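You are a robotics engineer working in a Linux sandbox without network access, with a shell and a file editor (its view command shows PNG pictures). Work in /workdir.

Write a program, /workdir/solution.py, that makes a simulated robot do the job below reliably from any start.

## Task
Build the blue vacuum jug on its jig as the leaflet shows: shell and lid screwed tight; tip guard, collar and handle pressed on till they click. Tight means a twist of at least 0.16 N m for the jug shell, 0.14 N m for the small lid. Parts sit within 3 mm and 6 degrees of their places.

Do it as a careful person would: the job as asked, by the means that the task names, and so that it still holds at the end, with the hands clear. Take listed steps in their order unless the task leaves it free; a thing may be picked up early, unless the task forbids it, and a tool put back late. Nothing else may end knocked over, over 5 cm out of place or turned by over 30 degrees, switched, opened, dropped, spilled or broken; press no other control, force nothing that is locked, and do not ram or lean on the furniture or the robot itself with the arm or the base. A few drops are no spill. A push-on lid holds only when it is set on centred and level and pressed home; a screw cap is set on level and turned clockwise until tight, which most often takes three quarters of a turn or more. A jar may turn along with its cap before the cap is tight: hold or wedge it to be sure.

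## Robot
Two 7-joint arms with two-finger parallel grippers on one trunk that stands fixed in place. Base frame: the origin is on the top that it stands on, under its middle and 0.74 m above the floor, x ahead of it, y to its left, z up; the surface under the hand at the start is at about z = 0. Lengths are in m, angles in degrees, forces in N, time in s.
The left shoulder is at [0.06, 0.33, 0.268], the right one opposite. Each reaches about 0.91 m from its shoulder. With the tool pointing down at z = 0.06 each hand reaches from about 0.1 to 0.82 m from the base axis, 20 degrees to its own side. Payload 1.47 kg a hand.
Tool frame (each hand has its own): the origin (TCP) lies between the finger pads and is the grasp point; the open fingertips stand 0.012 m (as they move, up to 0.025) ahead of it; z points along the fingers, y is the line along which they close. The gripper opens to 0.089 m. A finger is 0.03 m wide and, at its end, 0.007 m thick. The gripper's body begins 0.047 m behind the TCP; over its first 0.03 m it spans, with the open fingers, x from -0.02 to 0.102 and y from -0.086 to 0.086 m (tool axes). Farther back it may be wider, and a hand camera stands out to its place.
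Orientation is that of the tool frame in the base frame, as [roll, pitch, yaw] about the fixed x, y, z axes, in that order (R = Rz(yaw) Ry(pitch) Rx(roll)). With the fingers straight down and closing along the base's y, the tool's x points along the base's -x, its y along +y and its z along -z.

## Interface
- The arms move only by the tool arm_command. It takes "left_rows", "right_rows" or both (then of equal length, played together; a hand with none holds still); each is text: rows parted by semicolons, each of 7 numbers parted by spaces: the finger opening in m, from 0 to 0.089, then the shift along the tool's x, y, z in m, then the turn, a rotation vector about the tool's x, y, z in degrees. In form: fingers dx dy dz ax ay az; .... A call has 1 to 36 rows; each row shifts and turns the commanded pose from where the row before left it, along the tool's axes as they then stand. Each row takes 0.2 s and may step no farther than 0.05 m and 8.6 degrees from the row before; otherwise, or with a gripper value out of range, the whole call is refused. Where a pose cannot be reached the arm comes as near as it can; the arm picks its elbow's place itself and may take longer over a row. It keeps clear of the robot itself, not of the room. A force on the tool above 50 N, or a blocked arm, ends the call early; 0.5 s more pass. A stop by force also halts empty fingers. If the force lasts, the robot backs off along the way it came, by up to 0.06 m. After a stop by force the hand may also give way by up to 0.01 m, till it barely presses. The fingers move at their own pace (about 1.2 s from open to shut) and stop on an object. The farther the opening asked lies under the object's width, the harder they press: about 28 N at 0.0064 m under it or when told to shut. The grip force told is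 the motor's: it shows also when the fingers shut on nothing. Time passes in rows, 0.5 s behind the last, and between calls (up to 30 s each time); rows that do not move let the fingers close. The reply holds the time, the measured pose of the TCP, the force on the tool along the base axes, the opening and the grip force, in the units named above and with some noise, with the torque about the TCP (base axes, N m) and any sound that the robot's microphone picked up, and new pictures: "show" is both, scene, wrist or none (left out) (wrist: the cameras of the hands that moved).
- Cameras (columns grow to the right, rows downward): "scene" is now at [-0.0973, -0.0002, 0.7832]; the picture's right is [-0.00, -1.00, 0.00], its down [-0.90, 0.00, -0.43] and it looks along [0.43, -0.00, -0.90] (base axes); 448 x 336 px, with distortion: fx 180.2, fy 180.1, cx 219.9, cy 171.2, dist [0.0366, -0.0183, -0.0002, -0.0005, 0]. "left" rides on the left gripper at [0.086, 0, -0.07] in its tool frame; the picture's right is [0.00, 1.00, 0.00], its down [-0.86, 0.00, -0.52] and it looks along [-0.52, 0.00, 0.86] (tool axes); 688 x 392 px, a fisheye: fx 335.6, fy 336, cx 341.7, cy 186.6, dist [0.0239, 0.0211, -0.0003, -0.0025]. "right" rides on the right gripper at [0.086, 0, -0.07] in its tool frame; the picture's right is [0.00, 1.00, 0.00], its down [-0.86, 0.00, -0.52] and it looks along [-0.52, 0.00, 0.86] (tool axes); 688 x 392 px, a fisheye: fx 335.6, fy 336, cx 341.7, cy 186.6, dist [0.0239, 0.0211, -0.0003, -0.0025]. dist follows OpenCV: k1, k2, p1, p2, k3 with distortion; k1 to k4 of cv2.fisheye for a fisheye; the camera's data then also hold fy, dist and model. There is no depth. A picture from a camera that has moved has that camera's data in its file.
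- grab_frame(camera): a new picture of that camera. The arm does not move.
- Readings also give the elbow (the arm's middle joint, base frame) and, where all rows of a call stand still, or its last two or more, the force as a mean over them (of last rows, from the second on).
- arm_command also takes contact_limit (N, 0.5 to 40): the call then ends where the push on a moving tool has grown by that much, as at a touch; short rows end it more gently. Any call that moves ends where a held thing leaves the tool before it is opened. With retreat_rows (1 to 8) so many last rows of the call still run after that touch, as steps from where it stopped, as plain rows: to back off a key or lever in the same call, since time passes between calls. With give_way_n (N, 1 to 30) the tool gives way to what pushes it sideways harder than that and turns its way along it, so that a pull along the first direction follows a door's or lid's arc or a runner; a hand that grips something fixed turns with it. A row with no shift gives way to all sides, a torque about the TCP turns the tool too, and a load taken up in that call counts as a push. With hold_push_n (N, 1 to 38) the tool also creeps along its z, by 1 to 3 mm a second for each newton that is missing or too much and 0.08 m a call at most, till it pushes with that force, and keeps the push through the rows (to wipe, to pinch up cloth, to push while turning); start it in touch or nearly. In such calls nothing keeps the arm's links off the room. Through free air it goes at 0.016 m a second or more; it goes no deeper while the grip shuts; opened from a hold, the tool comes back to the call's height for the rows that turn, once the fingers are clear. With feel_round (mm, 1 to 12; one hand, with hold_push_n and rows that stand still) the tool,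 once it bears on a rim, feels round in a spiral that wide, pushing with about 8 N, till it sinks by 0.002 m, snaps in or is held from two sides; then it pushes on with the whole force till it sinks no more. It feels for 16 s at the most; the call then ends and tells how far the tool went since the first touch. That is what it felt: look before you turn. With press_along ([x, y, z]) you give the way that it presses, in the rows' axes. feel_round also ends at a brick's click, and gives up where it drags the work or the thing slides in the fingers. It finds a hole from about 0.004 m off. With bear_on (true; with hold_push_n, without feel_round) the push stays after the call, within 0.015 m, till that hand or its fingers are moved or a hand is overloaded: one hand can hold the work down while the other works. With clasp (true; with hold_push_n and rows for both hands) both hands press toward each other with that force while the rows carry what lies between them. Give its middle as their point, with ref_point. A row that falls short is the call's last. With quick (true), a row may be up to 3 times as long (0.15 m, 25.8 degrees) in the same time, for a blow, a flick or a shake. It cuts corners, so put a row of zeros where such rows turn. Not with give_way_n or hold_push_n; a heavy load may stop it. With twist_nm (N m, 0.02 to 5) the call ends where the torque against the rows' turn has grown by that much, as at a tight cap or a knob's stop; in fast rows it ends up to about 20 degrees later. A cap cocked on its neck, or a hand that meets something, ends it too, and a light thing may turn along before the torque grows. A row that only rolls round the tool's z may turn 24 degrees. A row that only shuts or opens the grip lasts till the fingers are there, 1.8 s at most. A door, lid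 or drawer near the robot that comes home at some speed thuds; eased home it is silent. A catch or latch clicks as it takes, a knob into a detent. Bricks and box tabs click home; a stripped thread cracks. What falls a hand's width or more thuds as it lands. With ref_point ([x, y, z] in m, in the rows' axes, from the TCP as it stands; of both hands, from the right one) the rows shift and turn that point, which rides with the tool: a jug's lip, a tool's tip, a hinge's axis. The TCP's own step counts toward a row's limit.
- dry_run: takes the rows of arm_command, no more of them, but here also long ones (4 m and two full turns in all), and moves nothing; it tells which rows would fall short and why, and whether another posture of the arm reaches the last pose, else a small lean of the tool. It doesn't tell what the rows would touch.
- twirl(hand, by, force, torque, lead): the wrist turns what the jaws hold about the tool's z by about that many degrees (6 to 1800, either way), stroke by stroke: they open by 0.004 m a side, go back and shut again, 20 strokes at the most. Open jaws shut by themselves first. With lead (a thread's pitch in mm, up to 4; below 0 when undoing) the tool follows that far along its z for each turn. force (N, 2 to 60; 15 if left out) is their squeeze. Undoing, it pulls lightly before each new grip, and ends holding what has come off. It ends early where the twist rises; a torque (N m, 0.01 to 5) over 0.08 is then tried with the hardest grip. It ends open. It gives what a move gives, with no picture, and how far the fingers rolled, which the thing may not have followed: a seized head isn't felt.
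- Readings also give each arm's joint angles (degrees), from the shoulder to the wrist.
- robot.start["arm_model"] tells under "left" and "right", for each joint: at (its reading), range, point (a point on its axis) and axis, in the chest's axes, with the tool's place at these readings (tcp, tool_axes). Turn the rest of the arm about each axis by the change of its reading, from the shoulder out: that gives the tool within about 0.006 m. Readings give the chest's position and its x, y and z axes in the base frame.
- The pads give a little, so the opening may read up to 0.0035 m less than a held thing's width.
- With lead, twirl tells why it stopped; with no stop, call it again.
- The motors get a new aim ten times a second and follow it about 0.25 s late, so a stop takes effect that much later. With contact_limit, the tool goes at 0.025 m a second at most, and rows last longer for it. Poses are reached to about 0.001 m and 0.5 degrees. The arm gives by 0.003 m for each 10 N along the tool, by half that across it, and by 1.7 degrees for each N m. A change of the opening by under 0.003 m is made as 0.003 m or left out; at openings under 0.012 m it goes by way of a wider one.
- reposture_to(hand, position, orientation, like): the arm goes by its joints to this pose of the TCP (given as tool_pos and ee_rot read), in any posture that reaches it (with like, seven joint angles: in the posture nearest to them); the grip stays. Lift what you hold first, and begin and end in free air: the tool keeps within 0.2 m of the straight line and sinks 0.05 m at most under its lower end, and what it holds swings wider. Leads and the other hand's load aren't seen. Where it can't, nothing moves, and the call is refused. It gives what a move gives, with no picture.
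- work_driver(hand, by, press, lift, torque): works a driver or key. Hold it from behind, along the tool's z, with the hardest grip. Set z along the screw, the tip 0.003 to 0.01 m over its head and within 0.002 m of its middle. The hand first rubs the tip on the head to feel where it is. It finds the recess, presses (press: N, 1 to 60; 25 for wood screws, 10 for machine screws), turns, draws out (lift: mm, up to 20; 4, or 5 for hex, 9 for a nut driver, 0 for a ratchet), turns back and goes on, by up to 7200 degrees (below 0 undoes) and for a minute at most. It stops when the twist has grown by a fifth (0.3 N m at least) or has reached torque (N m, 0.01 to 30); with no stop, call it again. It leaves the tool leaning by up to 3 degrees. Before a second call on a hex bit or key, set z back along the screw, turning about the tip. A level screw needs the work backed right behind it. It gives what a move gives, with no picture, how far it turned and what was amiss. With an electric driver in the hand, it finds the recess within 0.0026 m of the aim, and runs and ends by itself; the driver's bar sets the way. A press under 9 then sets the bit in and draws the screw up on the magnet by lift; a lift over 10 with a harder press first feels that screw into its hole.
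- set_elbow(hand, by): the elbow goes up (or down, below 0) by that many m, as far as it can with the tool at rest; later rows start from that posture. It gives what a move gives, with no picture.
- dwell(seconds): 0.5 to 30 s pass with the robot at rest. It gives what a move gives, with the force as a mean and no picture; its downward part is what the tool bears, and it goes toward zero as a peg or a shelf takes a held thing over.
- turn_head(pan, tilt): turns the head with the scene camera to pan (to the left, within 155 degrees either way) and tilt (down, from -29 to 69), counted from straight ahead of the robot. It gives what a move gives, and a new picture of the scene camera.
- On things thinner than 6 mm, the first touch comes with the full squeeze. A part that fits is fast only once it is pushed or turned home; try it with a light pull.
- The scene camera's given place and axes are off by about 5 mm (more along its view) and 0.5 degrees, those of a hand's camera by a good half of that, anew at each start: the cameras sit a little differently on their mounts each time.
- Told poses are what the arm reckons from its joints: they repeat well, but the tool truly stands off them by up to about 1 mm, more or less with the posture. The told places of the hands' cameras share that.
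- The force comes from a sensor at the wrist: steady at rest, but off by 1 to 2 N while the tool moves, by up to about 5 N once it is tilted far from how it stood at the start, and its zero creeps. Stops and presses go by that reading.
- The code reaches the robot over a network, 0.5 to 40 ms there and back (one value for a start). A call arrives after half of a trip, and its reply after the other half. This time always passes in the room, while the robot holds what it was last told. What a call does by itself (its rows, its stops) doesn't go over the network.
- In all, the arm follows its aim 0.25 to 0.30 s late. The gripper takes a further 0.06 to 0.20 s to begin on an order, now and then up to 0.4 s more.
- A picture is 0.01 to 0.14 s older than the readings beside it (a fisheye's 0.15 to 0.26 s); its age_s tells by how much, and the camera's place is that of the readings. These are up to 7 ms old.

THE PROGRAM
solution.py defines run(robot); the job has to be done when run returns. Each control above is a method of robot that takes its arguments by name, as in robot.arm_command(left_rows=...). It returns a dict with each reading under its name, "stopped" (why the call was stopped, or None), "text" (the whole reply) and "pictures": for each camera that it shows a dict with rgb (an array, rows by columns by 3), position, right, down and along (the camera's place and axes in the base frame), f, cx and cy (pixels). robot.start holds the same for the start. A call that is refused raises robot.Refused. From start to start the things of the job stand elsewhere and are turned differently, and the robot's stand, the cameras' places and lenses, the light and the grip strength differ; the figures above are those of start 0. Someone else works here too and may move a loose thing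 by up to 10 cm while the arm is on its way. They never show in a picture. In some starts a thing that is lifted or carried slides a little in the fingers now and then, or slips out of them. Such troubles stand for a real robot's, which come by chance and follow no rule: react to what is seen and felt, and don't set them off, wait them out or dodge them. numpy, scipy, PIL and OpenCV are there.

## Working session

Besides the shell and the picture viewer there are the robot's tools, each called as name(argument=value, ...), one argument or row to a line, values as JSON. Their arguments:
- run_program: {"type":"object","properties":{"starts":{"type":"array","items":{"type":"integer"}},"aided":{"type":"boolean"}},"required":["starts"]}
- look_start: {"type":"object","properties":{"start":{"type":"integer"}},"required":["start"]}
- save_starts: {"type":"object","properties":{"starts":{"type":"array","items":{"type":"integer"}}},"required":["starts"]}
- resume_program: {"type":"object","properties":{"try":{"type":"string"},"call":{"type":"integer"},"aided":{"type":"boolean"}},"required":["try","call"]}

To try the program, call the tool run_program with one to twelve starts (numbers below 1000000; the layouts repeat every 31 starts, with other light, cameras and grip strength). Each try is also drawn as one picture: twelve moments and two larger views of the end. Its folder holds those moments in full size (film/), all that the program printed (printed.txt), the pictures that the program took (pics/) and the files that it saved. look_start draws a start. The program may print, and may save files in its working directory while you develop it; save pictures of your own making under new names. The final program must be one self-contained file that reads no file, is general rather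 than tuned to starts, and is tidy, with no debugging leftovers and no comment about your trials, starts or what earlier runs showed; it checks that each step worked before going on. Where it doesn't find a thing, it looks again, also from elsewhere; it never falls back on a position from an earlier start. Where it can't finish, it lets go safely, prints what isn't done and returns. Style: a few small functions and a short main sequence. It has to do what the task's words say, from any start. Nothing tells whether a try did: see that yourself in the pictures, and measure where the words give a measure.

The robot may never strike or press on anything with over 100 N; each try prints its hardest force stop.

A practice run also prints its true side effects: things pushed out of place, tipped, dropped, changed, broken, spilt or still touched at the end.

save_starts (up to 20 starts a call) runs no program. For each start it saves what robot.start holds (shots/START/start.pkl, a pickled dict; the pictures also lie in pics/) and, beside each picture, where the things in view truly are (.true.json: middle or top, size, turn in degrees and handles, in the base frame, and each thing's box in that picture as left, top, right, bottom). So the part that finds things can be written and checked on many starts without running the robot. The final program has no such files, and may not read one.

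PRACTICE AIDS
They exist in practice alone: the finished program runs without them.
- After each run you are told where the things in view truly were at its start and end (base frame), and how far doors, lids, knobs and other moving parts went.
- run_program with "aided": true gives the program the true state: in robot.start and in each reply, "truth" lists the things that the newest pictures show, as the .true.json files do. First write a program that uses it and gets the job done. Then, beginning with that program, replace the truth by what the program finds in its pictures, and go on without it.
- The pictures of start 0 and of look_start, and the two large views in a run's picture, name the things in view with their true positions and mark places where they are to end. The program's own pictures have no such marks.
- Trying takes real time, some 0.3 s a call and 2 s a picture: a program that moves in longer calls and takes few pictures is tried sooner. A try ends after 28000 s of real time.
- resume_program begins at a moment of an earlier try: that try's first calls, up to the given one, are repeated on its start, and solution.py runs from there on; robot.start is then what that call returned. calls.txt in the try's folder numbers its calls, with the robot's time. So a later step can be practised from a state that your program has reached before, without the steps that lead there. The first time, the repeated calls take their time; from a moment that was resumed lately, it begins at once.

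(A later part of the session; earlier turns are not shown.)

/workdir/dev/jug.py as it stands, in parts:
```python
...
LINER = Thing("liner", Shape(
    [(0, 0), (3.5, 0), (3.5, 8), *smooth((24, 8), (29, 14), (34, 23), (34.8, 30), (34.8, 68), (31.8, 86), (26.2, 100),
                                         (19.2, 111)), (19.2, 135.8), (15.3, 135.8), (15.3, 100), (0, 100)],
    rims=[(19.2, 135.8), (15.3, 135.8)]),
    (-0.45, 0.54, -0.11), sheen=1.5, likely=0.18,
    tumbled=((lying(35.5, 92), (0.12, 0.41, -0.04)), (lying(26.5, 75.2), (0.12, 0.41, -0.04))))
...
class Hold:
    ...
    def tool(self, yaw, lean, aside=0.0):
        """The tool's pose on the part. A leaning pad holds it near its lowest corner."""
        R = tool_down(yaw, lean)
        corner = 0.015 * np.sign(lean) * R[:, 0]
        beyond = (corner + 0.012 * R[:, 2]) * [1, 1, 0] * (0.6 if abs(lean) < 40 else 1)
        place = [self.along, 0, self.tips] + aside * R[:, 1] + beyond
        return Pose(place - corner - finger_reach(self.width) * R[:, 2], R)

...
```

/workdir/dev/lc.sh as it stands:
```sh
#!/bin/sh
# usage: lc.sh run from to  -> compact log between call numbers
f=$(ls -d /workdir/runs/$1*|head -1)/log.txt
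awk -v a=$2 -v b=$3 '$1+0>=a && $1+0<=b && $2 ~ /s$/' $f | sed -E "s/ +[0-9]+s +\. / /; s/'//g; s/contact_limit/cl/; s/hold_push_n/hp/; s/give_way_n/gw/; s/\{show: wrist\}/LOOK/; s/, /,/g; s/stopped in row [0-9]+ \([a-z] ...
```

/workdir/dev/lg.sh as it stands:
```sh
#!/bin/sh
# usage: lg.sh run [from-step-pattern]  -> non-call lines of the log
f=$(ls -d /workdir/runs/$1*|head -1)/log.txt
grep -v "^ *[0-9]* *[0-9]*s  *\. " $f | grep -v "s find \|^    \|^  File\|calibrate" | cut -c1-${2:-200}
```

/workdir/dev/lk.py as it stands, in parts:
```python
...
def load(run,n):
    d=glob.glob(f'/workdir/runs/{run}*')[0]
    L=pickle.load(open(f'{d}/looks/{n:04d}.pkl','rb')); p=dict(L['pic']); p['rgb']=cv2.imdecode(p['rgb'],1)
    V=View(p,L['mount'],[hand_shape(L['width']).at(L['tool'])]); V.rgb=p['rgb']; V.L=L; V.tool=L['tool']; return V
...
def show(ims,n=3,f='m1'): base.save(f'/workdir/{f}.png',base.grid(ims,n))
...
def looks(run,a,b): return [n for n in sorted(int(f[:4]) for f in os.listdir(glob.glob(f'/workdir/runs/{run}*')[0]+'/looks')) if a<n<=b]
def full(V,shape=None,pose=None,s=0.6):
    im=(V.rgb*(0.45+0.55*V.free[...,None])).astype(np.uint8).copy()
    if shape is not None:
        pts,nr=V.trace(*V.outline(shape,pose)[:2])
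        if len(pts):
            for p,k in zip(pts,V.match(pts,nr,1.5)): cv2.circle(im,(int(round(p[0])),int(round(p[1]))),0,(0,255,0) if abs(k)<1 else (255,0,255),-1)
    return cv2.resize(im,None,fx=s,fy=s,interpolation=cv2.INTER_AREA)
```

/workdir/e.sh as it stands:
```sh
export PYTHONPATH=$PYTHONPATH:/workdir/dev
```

```bash
cd /workdir && for r in 064_start220 064_start226 064_start229; do sh dev/lg.sh $r 190 | grep -B4 -A3 "liner: it is not seen" ; echo; done; sh dev/lg.sh 064_start224 190 | grep -B5 -A3 "cushion: the fingers"; sh dev/lg.sh 058_start125 170 | awk '/STEP collar/{p=1} p' | grep -v close_look
```

```text
523 1103s lower 12.6
527 1109s lower 12.1
532 1117s lower 6.3
536 1121s inspect liner False [0.33] [ 2.5 -5.4  1.9] t1.1 y-0.0 | err [ 8.1 30.3  2.8] truth t5 y12.0
536 1121s PRINT liner: it is not seen in its place
552 1143s scan liner at [0.23 0.11 0.04] h0.04 [0.56, 0.54, 0.0, 0.0] [227.   87.4  25.6] t5.1 y-99.9 | err [-0.7  0.4  0.2] truth t5 y12.0
567 1168s scan liner at [0.23 0.08 0.03] h0.015 [0.54, 0.54, 0.54, 0.54] [227.5  87.5  25.7] t5.1 y-84.5 | err [-0.4  0.6  0.3] truth t5 y12.0
571 1174s recover liner [227.5  87.5  25.7] t5.1 y-98.8

565 1212s lower 8.4
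569 1216s lower 8.5
573 1222s lower 3.1
577 1228s inspect liner False [0.28] [ 2.1 -3.1 -0.1] t0.3 y0.0 | err [-10.6 -29.3   0.8] truth t5 y108.0
577 1228s PRINT liner: it is not seen in its place
592 1249s scan liner at [0.28 0.01 0.04] h0.04 [0.4, 0.0, 0.0, 0.0] [294.8  30.3  26.4] t5.2 y146.6 | err [ 4.4 -0.   1.1] truth t5 y108.0
608 1273s scan liner at [0.29 0.04 0.03] h0.015 [0.56, 0.53, 0.51, 0.49] [286.4  29.6  26. ] t5.3 y-12.5 | err [ 0.1 -0.5  0.6] truth t5 y108.0
610 1278s recover liner [286.4  29.6  26. ] t5.3 y73.6

406  912s refit liner [0.17, 0.49, 0.62] moved [-0.6 -0.1  5. ] [-0. -4. -0.] | err [-1.3 -0.9 -0.8] truth t5 y-44.0
406  912s line_up [nan] [279.5 159.4  26. ] t0.0 y60.2 shift [0. 0. 0.]
408  917s lower -0.3
412  921s inspect liner False [0.75] [1.2 0.7 0.7] t1.4 y-0.0 | err [-1.5  1.5  0.5] truth t0 y-44.0
412  921s PRINT liner: it is not seen in its place
426  946s scan liner at [0.28 0.16 0.04] h0.04 [0.62, 0.62, 0.61, 0.61] [280.1 160.5  26.1] t0.1 y7.6 | err [-0.9 -0.4 -0. ] truth t0 y-44.0
440  971s scan liner at [0.28 0.16 0.03] h0.015 [0.6, 0.57, 0.57, 0.57] [280.2 160.7  26. ] t0.1 y168.6 | err [-0.9 -0.2 -0.1] truth t0 y-44.0
442  977s recover liner [280.1 160.8  26. ] t0.0 y134.1

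 84  348s PRINT moving the cushion to a free place
 84  348s take cushion left lean 35 rest 0 0 cost 1.2 [ 10. -18.   0. 163.   0.  70.   0.]
 87  354s close_look cushion [0.11, 0.69] [159.1 311.8   0. ] t0.0 y0.0 | err [ 0.1 -0.2 -0.1] truth t0 y-138.0
 91  359s close_look cushion [0.15, 0.16] [159.1 311.8   0. ] t0.0 y0.0 | err [-3.9 92.8 -0.1] truth t0 y-136.0
 94  361s restage TROUBLE the fingers stand at 33.2 mm, not at 34.8 [0.15, 0.16]
 94  361s PRINT cushion: the fingers stand at 33.2 mm, not at 34.8
105  378s scan cushion at [0.16 0.31 0.02] h0.16 [0.54, 0.0, 0.0, 0.0] [161.9 218.   11.4] t178.0 y-164.5 | err [-0.9 -1.  -0.4] truth t0 y-136.0
117  399s scan cushion at [ 0.16  0.22 -0.  ] h0.015 [0.61, 0.57, 0.54, 0.54] [162.4 218.5  -0.2] t1.1 y16.7 | err [-0.5 -0.5 -0.3] truth t0 y-136.0
120  404s recover cushion [162.5 218.5   0. ] t0.0 y-16.0
488 1081s === STEP collar
490 1085s take collar left lean 0 [ 49.  12.  30. 127.  -9.  43. -56.]
508 1120s refit collar [0.28, 0.82, 0.83] moved [ 0.5 -0.3  0.4] [ 0. -0.  0.] | err [ 0.6 -0.6  0.7] truth t0 y-90.0
508 1120s line_up [0.77] [281.4 110.  149. ] t0.0 y-90.1 shift [1.3 0.  0. ]
511 1134s lower 0.2
523 1171s inspect collar [0.65] [-0.  -1.  -0.5] t0.9 y-0.4 | err [ 0.6  0.2 -0.5] truth t0 y-89.0
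523 1171s === STEP handle
524 1174s take handle left lean 0 [ 53.  25.   0.  90.   0.  65. -37.]
543 1211s refit handle [0.38, 0.64, 0.72] moved [-0.2  1.  -0. ] [-0.1 -0.   0.1] | err [ 2.1 -0.1 -0.4] truth t0 y-90.0
543 1211s line_up [nan] [281.5 167.2  68. ] t0.0 y-90.1 shift [1.3 0.  0. ]
546 1220s lower 0.1
562 1264s inspect handle [0.71] [-0.6 -0.   0. ] t0.6 y-0.2 | err [1.5 0.5 0.5] truth t0 y-90.0
562 1264s === STEP strainer
564 1269s take strainer left lean 0 [ 52.  13.   0. 119.   0.  48. -28.]
582 1300s refit strainer [0.61, 0.89, 0.89] moved [0.2 0.2 0.4] [-0.  0.  0.] | err [ 0.2  0.7 -0.3] truth t0 y55.0
582 1300s line_up [0.57] [281.1 110.6 129. ] t0.0 y29.9 shift [0.9 0.6 0. ]
584 1311s lower 0.9
588 1318s inspect strainer [0.99] [ 1.5 -0.3 -0.2] t0.4 y-0.0 | err [ 1.4  0.2 -0.2] truth t0 y53.0
588 1318s === STEP lid
589 1320s take lid right lean 0 [ 10. -12.   0. 154.  -0.  38. -12.]
606 1350s refit lid [0.75, 0.76, 0.76] moved [ 0.  0. -0.] [-0. -0. -0.] | err [-0.1 -7.1 -1. ] truth t0 y-89.0
606 1350s line_up [0.63] [280.3 109.7 172.3] t0.0 y-90.1 shift [ 0.1 -0.2  0. ]
609 1358s lower -0.3
642 1521s inspect lid [0.8] [ 0.2 -0.3 -0.4] t0.3 y4.6 | err [ 1.  -7.5 -0.4] truth t0 y-85.0
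644 1524s PRINT the jug is built
644 1524s END
```

```bash
cd /workdir && sh dev/lg.sh 064_start220 190 | awk '$1>=440 && $1<=536'; echo;  sh dev/lg.sh 064_start226 190 | awk '$1>=520 && $1<=577'
```

```text
442  972s restage liner True [ 538.8 -176.1   35.5] t92.0 y30.0
445  977s take liner right lean 90 rest 0 0 cost 3.0 [ 13.  -8.   0. 150.   1.  37. -18.]
449  983s close_look liner [0.11, 0.64] [ 537.4 -178.3   35.5] t92.0 y31.2 | err [ 0.4 -0.4 -0.9] truth t92 y121.0
453  987s close_look liner [0.31, 0.42] [ 536.  -179.3   35.5] t92.0 y31.2 | err [-1.  -1.4 -0.9] truth t92 y121.0
467 1011s refit liner [0.26, 0.67, 0.67] moved [ 0.1 -0.  -0.8] [-0.  0. -0.] | err [-1.2 -0.4  3.1] truth t2 y16.0
467 1011s line_up [nan] [230.3 110.   26. ] t0.0 y90.2 shift [ 0. -0.  0.]
471 1018s lower 6.4
475 1026s lower 6.2
479 1033s lower 6.2
483 1040s lower 6.2
487 1047s lower 6.2
491 1054s lower 12.9
495 1060s lower 12.6
499 1066s lower 13.3
503 1073s lower 12.7
507 1080s lower 13.0
511 1087s lower 13.0
515 1093s lower 12.8
519 1098s lower 12.8
523 1103s lower 12.6
527 1109s lower 12.1
532 1117s lower 6.3
536 1121s inspect liner False [0.33] [ 2.5 -5.4  1.9] t1.1 y-0.0 | err [ 8.1 30.3  2.8] truth t5 y12.0
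536 1121s PRINT liner: it is not seen in its place

521 1151s lower 10.4
525 1157s lower 10.2
529 1162s lower 10.1
533 1169s lower 10.0
537 1174s lower 9.8
541 1180s lower 9.7
545 1186s lower 9.5
549 1192s lower 9.5
553 1197s lower 9.2
557 1202s lower 9.1
561 1207s lower 8.6
565 1212s lower 8.4
569 1216s lower 8.5
573 1222s lower 3.1
577 1228s inspect liner False [0.28] [ 2.1 -3.1 -0.1] t0.3 y0.0 | err [-10.6 -29.3   0.8] truth t5 y108.0
577 1228s PRINT liner: it is not seen in its place
```

```bash
cd /workdir && . ./e.sh && sh dev/lg.sh 064_start226 190 | awk '$1>=485 && $1<=520'; sh dev/lc.sh 064_start220 453 472 150; python - <<'E'
from lk import *
ims=[]
for run,ns in (('064_start220',looks('064_start220',452,467)),('064_start226',looks('064_start226',495,516)[-3:])):
    for n in ns:
        V=load(run,n); L=V.L; print(run,n,L['by'],{k:(t['centre'],t['tilt']) for k,t in L['truth'].items() if k in('glass liner','rubber cushion','tip guard','small base cap')})
        ims.append(full(V,LINER.shape,(V.tool@L['load'][1]) if L['load'] else L['where']['liner'],0.6))
show(ims,3)
E
```

```text
491 1102s scan liner at [ 0.53  0.26 -0.  ] h0.015 [0.34, 0.34, 0.34, 0.33] [467.6 274.9  37.7] t93.0 y-113.7 | err [-0.3 -0.6  0.1] truth t92 y-95.0
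493 1106s recover liner [467.6 274.9  38.4] t93.0 y166.8
493 1109s take liner left lean 90 rest 0 0 cost 3.0 [ -9.  39.   0.  89.  37.  75. 141.]
498 1115s close_look liner [0.5, 0.63] [468.1 275.6  38.4] t93.0 y166.1 | err [-0.1 -0.6  0.8] truth t92 y-95.0
502 1119s close_look liner [0.28, 0.53] [469.8 275.6  38.4] t93.0 y166.1 | err [ 1.6 -0.7  0.8] truth t92 y-95.0
513 1138s refit liner [0.12, 0.12, 0.74] moved [4.8 0.1 7.1] [ 0.  -6.2 -0. ] | err [-3.  -4.3  4.1] truth t3 y107.0
513 1138s line_up [nan] [280.2   8.8  26. ] t0.0 y-89.7 shift [0. 0. 0.]
517 1144s lower 10.4
453 arm r 1 LOOK 763.0 [0.4198,-0.249,0.0431] [180.0,-2.1,31.1] q-19.9 F [0.0,-0.2,0.0] M [0.03,-0.01,0.02] w 0.0511 0.2 
453 987s close_look liner [0.31,0.42] [ 536. -179.3 35.5] t92.0 y31.2 | err [-1. -1.4 -0.9] truth t92 y121.0
454 arm r 1 763.8 [0.4187,-0.2504,0.043] [180.0,-2.1,31.1] q-20.2 F [0.2,0.0,-0.6] M [0.01,0.01,0.01] w 0.0511 0.0 
455 arm r 2 766.0 [0.4186,-0.2505,0.0429] [-179.9,-2.2,31.1] q-20.3 F [0.0,-0.2,-0.5] M [0.02,-0.02,0.0] w 0.0377 27.4 
456 arm r 1 LOOK 766.7 [0.4186,-0.2505,0.0429] [-179.9,-2.2,31.1] q-20.3 F [0.1,-0.2,-0.4] M [0.02,0.01,0.01] w 0.0377 27.2 
457 arm r 4 768.1 [0.4183,-0.2507,0.0587] [-180.0,-2.0,31.1] q-20.2 F [0.2,-0.2,-1.9] M [-0.02,0.1,0.01] w 0.0377 27.1 
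458 arm r 5 769.7 [0.4182,-0.2505,0.1031] [-180.0,-2.0,31.1] q-20.4 F [0.2,-0.1,-1.6] M [-0.03,0.1,0.0] w 0.0377 27.1 
459 rep r 1 771.3 [0.4381,-0.2469,0.2089] [-180.0,-2.0,31.1] q-20.3 F [0.5,-0.3,-1.4] M [0.0,0.15,0.01] w 0.0377 26.9 
460 rep r 1 772.5 [0.4189,-0.2503,0.3237] [-180.0,-2.0,31.1] q-20.2 F [0.3,0.0,-1.9] M [-0.04,0.11,0.0] w 0.0377 27.2 
461 rep r 1 773.7 [0.3541,-0.1146,0.2736] [-152.3,3.7,23.6] q-13.0 F [0.1,-0.1,-1.0] M [-0.05,0.06,0.0] w 0.0377 27.1 
462 rep r 1 775.0 [0.2879,-0.0107,0.2636] [-129.3,19.4,16.9] q-5.8 F [-0.3,-0.4,-1.2] M [0.0,0.04,-0.07] w 0.0377 27.2 
463 rep r 1 776.4 [0.2436,0.0585,0.2653] [-111.6,41.3,12.5] q1.2 F [-1.0,-0.2,-1.6] M [0.03,0.02,-0.17] w 0.0377 26.9 
464 rep r 1 777.6 [0.2279,0.0945,0.2529] [-97.3,65.7,9.3] q8.5 F [-0.3,-0.7,-1.1] M [-0.03,-0.02,-0.12] w 0.0377 27.7 
465 rep r 1 778.9 [0.2305,0.0979,0.2105] [167.4,90.0,-102.4] q16.1 F [-0.1,0.0,-1.5] M [0.03,-0.05,-0.08] w 0.0377 27.3 
466 arm r 3 {cl: 6} 780.5 [0.2311,0.0983,0.1863] [-30.2,89.8,60.0] q12.1 F [-0.3,-0.4,-1.3] M [0.01,-0.04,-0.07] w 0.0377 27.0 
467 arm r 1 LOOK 781.3 [0.2307,0.0981,0.1862] [-28.9,89.9,61.3] q12.2 F [-0.2,-0.3,-1.3] M [0.0,-0.04,-0.07] w 0.0377 27.5 
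467 1011s refit liner [0.26,0.67,0.67] moved [ 0.1 -0. -0.8] [-0. 0. -0.] | err [-1.2 -0.4 3.1] truth t2 y16.0
467 1011s line_up [nan] [230.3 110. 26. ] t0.0 y90.2 shift [ 0. -0. 0.]
468 arm r 1 782.4 [0.2307,0.0978,0.1785] [157.3,90.0,-112.5] q11.0 F [0.1,-0.2,-1.1] M [-0.01,-0.05,-0.04] w 0.0366 26.5 
469 arm r 1 783.2 [0.2306,0.0998,0.1779] [-27.5,90.0,62.8] q10.9 F [-0.2,-0.2,-1.5] M [0.05,-0.05,-0.07] w 0.0366 25.9 
470 arm r 6 {cl: 4} 784.8 [0.2305,0.1003,0.1694] [-16.3,89.8,73.9] q9.5 F [-0.3,0.1,-0.4] M [0.11,-0.05,-0.09] w 0.0366 26.4 ["TOUCH
471 arm r 3 {cl: 4} 785.9 [0.2305,0.1,0.1694] [-8.4,89.6,81.9] q9.4 F [-0.4,0.1,-0.1] M [0.09,-0.04,-0.11] w 0.0366 26.2 ["TOUCH
471 1018s lower 6.4
472 arm r 1 786.7 [0.2303,0.0994,0.1777] [-152.3,89.8,-62.0] q11.1 F [-0.2,-0.5,-1.4] M [0.03,-0.05,-0.07] w 0.0366 26.1 
064_start220 453 close_look {'small base cap': ([0.23, 0.109, 0.022], 0), 'rubber cushion': ([0.23, 0.11, 0.028], 180), 'glass liner': ([0.479, -0.213, 0.034], 92), 'tip guard': ([0.23, 0.109, 0.028], 0)}
064_start220 456 take {'small base cap': ([0.23, 0.109, 0.022], 0), 'rubber cushion': ([0.23, 0.11, 0.028], 180), 'glass liner': ([0.48, -0.212, 0.034], 91), 'tip guard': ([0.23, 0.109, 0.028], 0)}
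064_start220 467 line_up {'small base cap': ([0.23, 0.109, 0.022], 0), 'rubber cushion': ([0.23, 0.11, 0.028], 180), 'glass liner': ([0.232, 0.11, 0.114], 2), 'tip guard': ([0.23, 0.109, 0.028], 0)}
064_start226 502 close_look {'small base cap': ([0.28, 0.01, 0.022], 0), 'rubber cushion': ([0.281, 0.01, 0.028], 0), 'glass liner': ([0.534, 0.26, 0.034], 92), 'tip guard': ([0.28, 0.01, 0.028], 0)}
064_start226 505 take {'small base cap': ([0.28, 0.01, 0.022], 0), 'rubber cushion': ([0.281, 0.01, 0.028], 0), 'glass liner': ([0.533, 0.259, 0.033], 92), 'tip guard': ([0.28, 0.01, 0.028], 0)}
064_start226 513 line_up {'small base cap': ([0.28, 0.01, 0.022], 0), 'rubber cushion': ([0.281, 0.01, 0.028], 0), 'glass liner': ([0.279, 0.008, 0.108], 3), 'tip guard': ([0.28, 0.01, 0.028], 0)}
```

View /workdir/m1.png

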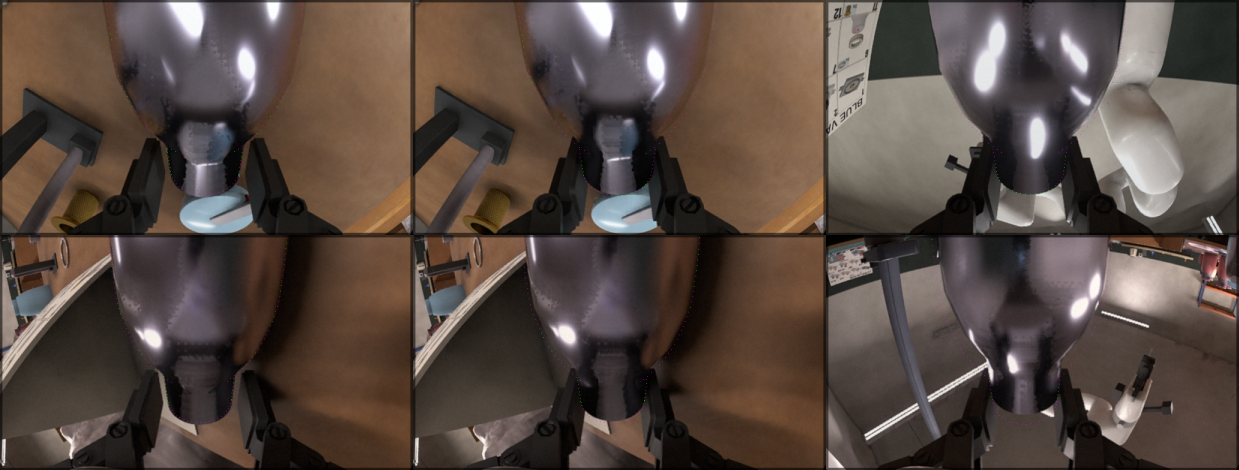

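```bash
cd /workdir && cat > solution.py <<'E'
def run(robot):
    for rows in ("0.048 0 0 0.06 0 0 0", "0.048 0 0 0.06 0 0 0; 0.048 0.0344 0 -0.049 0 0 0","0.048 0 0 0.06 0 0 0; 0.048 0.009 0 -0.013 0 0 0; 0.048 0.025 0 -0.036 0 0 0"):
        r = robot.dry_run(left_rows=rows)
        print({k:v for k,v in r.items() if k!='pictures'})
E
```

```text
(no output)
```

resume_program(
  try="064_start225",
  call=121,
)

```text
start 225: the program ran to its end; ended at 230 s after 3 calls; force stops 0; side effects: none; picture: runs/065_start225/film.png
truly, at the start (base frame, m): small base cap middle [0.369, -0.106, 0.01], turned 72.0 degrees; rubber cushion middle [0.162, 0.303, 0.006], turned -57.0 degrees; glass liner middle [0.485, 0.311, 0.068], turned -117.0 degrees; neck gasket middle [0.402, 0.184, 0.006], turned -55.0 degrees; trim ring middle [0.245, -0.168, 0.002], turned -58.0 degrees; short strainer middle [0.189, -0.011, 0.021], turned 99.0 degrees; tip guard middle [0.323, 0.163, 0.006], turned -1.0 degrees; jug shell middle [0.204, 0.224, 0.043], turned 94.0 degrees; spout collar middle [0.273, -0.297, 0.018], turned -71.0 degrees; jug handle middle [0.415, -0.251, 0.064], turned 90.0 degrees; small lid middle [0.496, -0.39, 0.016], turned 126.0 degrees; leaflet middle [0.566, 0.015, 0.133], turned -89.0 degrees
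truly, at the end (base frame, m): small base cap middle [0.369, -0.106, 0.01], turned 72.0 degrees; rubber cushion middle [0.162, 0.303, 0.006], turned -57.0 degrees; glass liner middle [0.485, 0.311, 0.068], turned -117.0 degrees; neck gasket middle [0.402, 0.184, 0.006], turned -55.0 degrees; trim ring middle [0.245, -0.168, 0.002], turned -58.0 degrees; short strainer middle [0.189, -0.011, 0.021], turned 99.0 degrees; tip guard middle [0.323, 0.163, 0.006], turned -1.0 degrees; jug shell middle [0.221, 0.192, 0.068], turned -167.0 degrees; spout collar middle [0.273, -0.297, 0.018], turned -71.0 degrees; jug handle middle [0.415, -0.251, 0.064], turned 90.0 degrees; small lid middle [0.496, -0.39, 0.016], turned 126.0 degrees
{'stopped': None, 'text': 'every row is in reach', 'every row is in reach': ''}
{'stopped': None, 'text': 'every row is in reach', 'every row is in reach': ''}
{'stopped': None, 'text': 'every row is in reach', 'every row is in reach': ''}
```

```bash
cd /workdir && cat > solution.py <<'E'
def run(robot):
    rows="; ".join(["0.033 0.0023 0 -0.0033 0 0 0"]*4)
    print(robot.dry_run(left_rows=rows)['text'])
    r=robot.arm_command(left_rows=rows, show='both'); print('\n'.join(l for l in r['text'].split('\n') if not l.startswith('right')))
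    print(robot.dry_run(left_rows=rows)['text'])
    r=robot.arm_command(left_rows=rows); print('\n'.join(l for l in r['text'].split('\n') if not l.startswith('right')))
E
```

```text
(no output)
```

resume_program(
  try="064_start225",
  call=128,
)

```text
start 225: the program ran to its end; ended at 241 s after 4 calls; force stops 0; side effects: asm cushion is still touched; picture: runs/066_start225/film.png
truly, at the start (base frame, m): small base cap middle [0.369, -0.106, 0.01], turned 72.0 degrees; rubber cushion middle [0.162, 0.303, 0.006], turned -57.0 degrees; glass liner middle [0.485, 0.311, 0.068], turned -117.0 degrees; neck gasket middle [0.402, 0.184, 0.006], turned -55.0 degrees; trim ring middle [0.245, -0.168, 0.002], turned -58.0 degrees; short strainer middle [0.189, -0.011, 0.021], turned 99.0 degrees; tip guard middle [0.323, 0.163, 0.006], turned -1.0 degrees; jug shell middle [0.204, 0.224, 0.043], turned 94.0 degrees; spout collar middle [0.273, -0.297, 0.018], turned -71.0 degrees; jug handle middle [0.415, -0.251, 0.064], turned 90.0 degrees; small lid middle [0.496, -0.39, 0.016], turned 126.0 degrees; leaflet middle [0.566, 0.015, 0.133], turned -89.0 degrees
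truly, at the end (base frame, m): small base cap middle [0.369, -0.106, 0.01], turned 72.0 degrees; rubber cushion middle [0.191, 0.303, 0.017], turned -57.0 degrees; glass liner middle [0.485, 0.311, 0.068], turned -117.0 degrees; neck gasket middle [0.402, 0.184, 0.006], turned -55.0 degrees; trim ring middle [0.245, -0.168, 0.002], turned -58.0 degrees; short strainer middle [0.189, -0.011, 0.021], turned 99.0 degrees; tip guard middle [0.323, 0.163, 0.006], turned -1.0 degrees; jug shell middle [0.221, 0.19, 0.068], turned -167.0 degrees; spout collar middle [0.273, -0.297, 0.018], turned -71.0 degrees; jug handle middle [0.415, -0.251, 0.064], turned 90.0 degrees; small lid middle [0.496, -0.39, 0.016], turned 126.0 degrees
every row is in reach
t: 239.3
left_tool_pos: [0.1813, 0.303, 0.0366]
left_ee_rot: [-179.8, 35.0, 0.2]
left_force: [0.5, -1.5, -0.1]
left_moment: [0.17, 0.07, -0.13]
left_grip_width: 0.0348
left_gripper_force: 4.5
left_joint angles: [5.6, -11.2, 1.0, 167.7, 4.6, 58.4, 3.1]
left_elbow: [0.0549, 0.33, 0.5659]
left joints allow a turn about the tool's z of: [180.0, -180.0]
chest position: [0.0, 0.0001, 0.268]
chest axes: [[1.0, 0.0, 0.0], [0.0, 1.0, 0.0], [0.0, 0.0, 1.0]]
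head pan, tilt: [4.7, 58.7]
every row is in reach
t: 240.7
left_tool_pos: [0.1963, 0.3033, 0.0427]
left_ee_rot: [-179.8, 35.0, 0.2]
left_force: [0.8, -1.4, -0.3]
left_moment: [0.15, 0.12, -0.12]
left_grip_width: 0.0348
left_gripper_force: 4.4
left_joint angles: [5.3, -9.9, 0.8, 164.8, 4.1, 60.1, 3.0]
left_elbow: [0.061, 0.3289, 0.5659]
left joints allow a turn about the tool's z of: [180.0, -170.0]
chest position: [0.0, 0.0001, 0.268]
chest axes: [[1.0, 0.0, 0.0], [0.0, 1.0, 0.0], [0.0, 0.0, 1.0]]
head pan, tilt: [4.7, 58.7]
```

```bash
cd /workdir && cat > solution.py <<'E'
def run(robot):
    rows="; ".join(["0.033 -0.0023 0 -0.0033 0 0 0"]*4)
    print(robot.dry_run(left_rows=rows))
    print(robot.dry_run(left_rows="0.033 -0.0344 0 -0.049 0 0 0"))
    r=robot.arm_command(left_rows=rows); print(r['stopped'],'\n'.join(l for l in r['text'].split('\n') if not l.startswith(('right','chest','head'))))
E
```

```text
(no output)
```

resume_program(
  try="064_start225",
  call=128,
)

```text
start 225: the program ran to its end; ended at 239 s after 3 calls; force stops 0; side effects: asm cushion is still touched; picture: runs/067_start225/film.png
truly, at the start (base frame, m): small base cap middle [0.369, -0.106, 0.01], turned 72.0 degrees; rubber cushion middle [0.162, 0.303, 0.006], turned -57.0 degrees; glass liner middle [0.485, 0.311, 0.068], turned -117.0 degrees; neck gasket middle [0.402, 0.184, 0.006], turned -55.0 degrees; trim ring middle [0.245, -0.168, 0.002], turned -58.0 degrees; short strainer middle [0.189, -0.011, 0.021], turned 99.0 degrees; tip guard middle [0.323, 0.163, 0.006], turned -1.0 degrees; jug shell middle [0.204, 0.224, 0.043], turned 94.0 degrees; spout collar middle [0.273, -0.297, 0.018], turned -71.0 degrees; jug handle middle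 [0.415, -0.251, 0.064], turned 90.0 degrees; small lid middle [0.496, -0.39, 0.016], turned 126.0 degrees; leaflet middle [0.566, 0.015, 0.133], turned -89.0 degrees
truly, at the end (base frame, m): small base cap middle [0.369, -0.106, 0.01], turned 72.0 degrees; rubber cushion middle [0.161, 0.303, 0.012], turned -57.0 degrees; glass liner middle [0.485, 0.311, 0.068], turned -117.0 degrees; neck gasket middle [0.402, 0.184, 0.006], turned -55.0 degrees; trim ring middle [0.245, -0.168, 0.002], turned -58.0 degrees; short strainer middle [0.189, -0.011, 0.021], turned 99.0 degrees; tip guard middle [0.323, 0.163, 0.006], turned -1.0 degrees; jug shell middle [0.221, 0.19, 0.068], turned -167.0 degrees; spout collar middle [0.273, -0.297, 0.018], turned -71.0 degrees; jug handle middle [0.415, -0.251, 0.064], turned 90.0 degrees; small lid middle [0.496, -0.39, 0.016], turned 126.0 degrees
{'stopped': None, 'text': "left hand would fall short: row 3, 4 (row 3: the arm would meet the robot's body; short by 0.004 m and 0.0 degrees; no clear posture reaches the last pose from here; it does with the tool turned by [0.0, -15.0, 0.0] degrees about the base axes)", 'left hand would fall short': "row 3, 4 (row 3: the arm would meet the robot's body; short by 0.004 m and 0.0 degrees; no clear posture reaches the last pose from here; it does with the tool turned by [0.0, -15.0, 0.0] degrees about the base axes)", 'pictures': {}}
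{'stopped': None, 'text': "left hand would fall short: row 1 (row 1: the arm would meet the robot's body; short by 0.054 m and 0.0 degrees; no clear posture reaches the last pose from here; it does with the tool turned by [17.0, -21.0, -12.0] degrees about the base axes)", 'left hand would fall short': "row 1 (row 1: the arm would meet the robot's body; short by 0.054 m and 0.0 degrees; no clear posture reaches the last pose from here; it does with the tool turned by [17.0, -21.0, -12.0] degrees about the base axes)", 'pictures': {}}
None t: 239.1
left_tool_pos: [0.1659, 0.3031, 0.038]
left_ee_rot: [-179.8, 35.0, 0.2]
left_force: [0.5, -1.4, -0.3]
left_moment: [0.17, 0.09, -0.13]
left_grip_width: 0.0348
left_gripper_force: 4.2
left_joint angles: [5.9, -14.8, 1.2, 170.6, 5.0, 59.0, 3.2]
left_elbow: [0.0359, 0.3312, 0.5649]
left hand out of reach, approached as far as the arm can: row 3 (row 3: the arm would meet the robot's body; short by 0.004 m and 0.0 degrees)
left joints allow a turn about the tool's z of: [30.0, 0.0]
```

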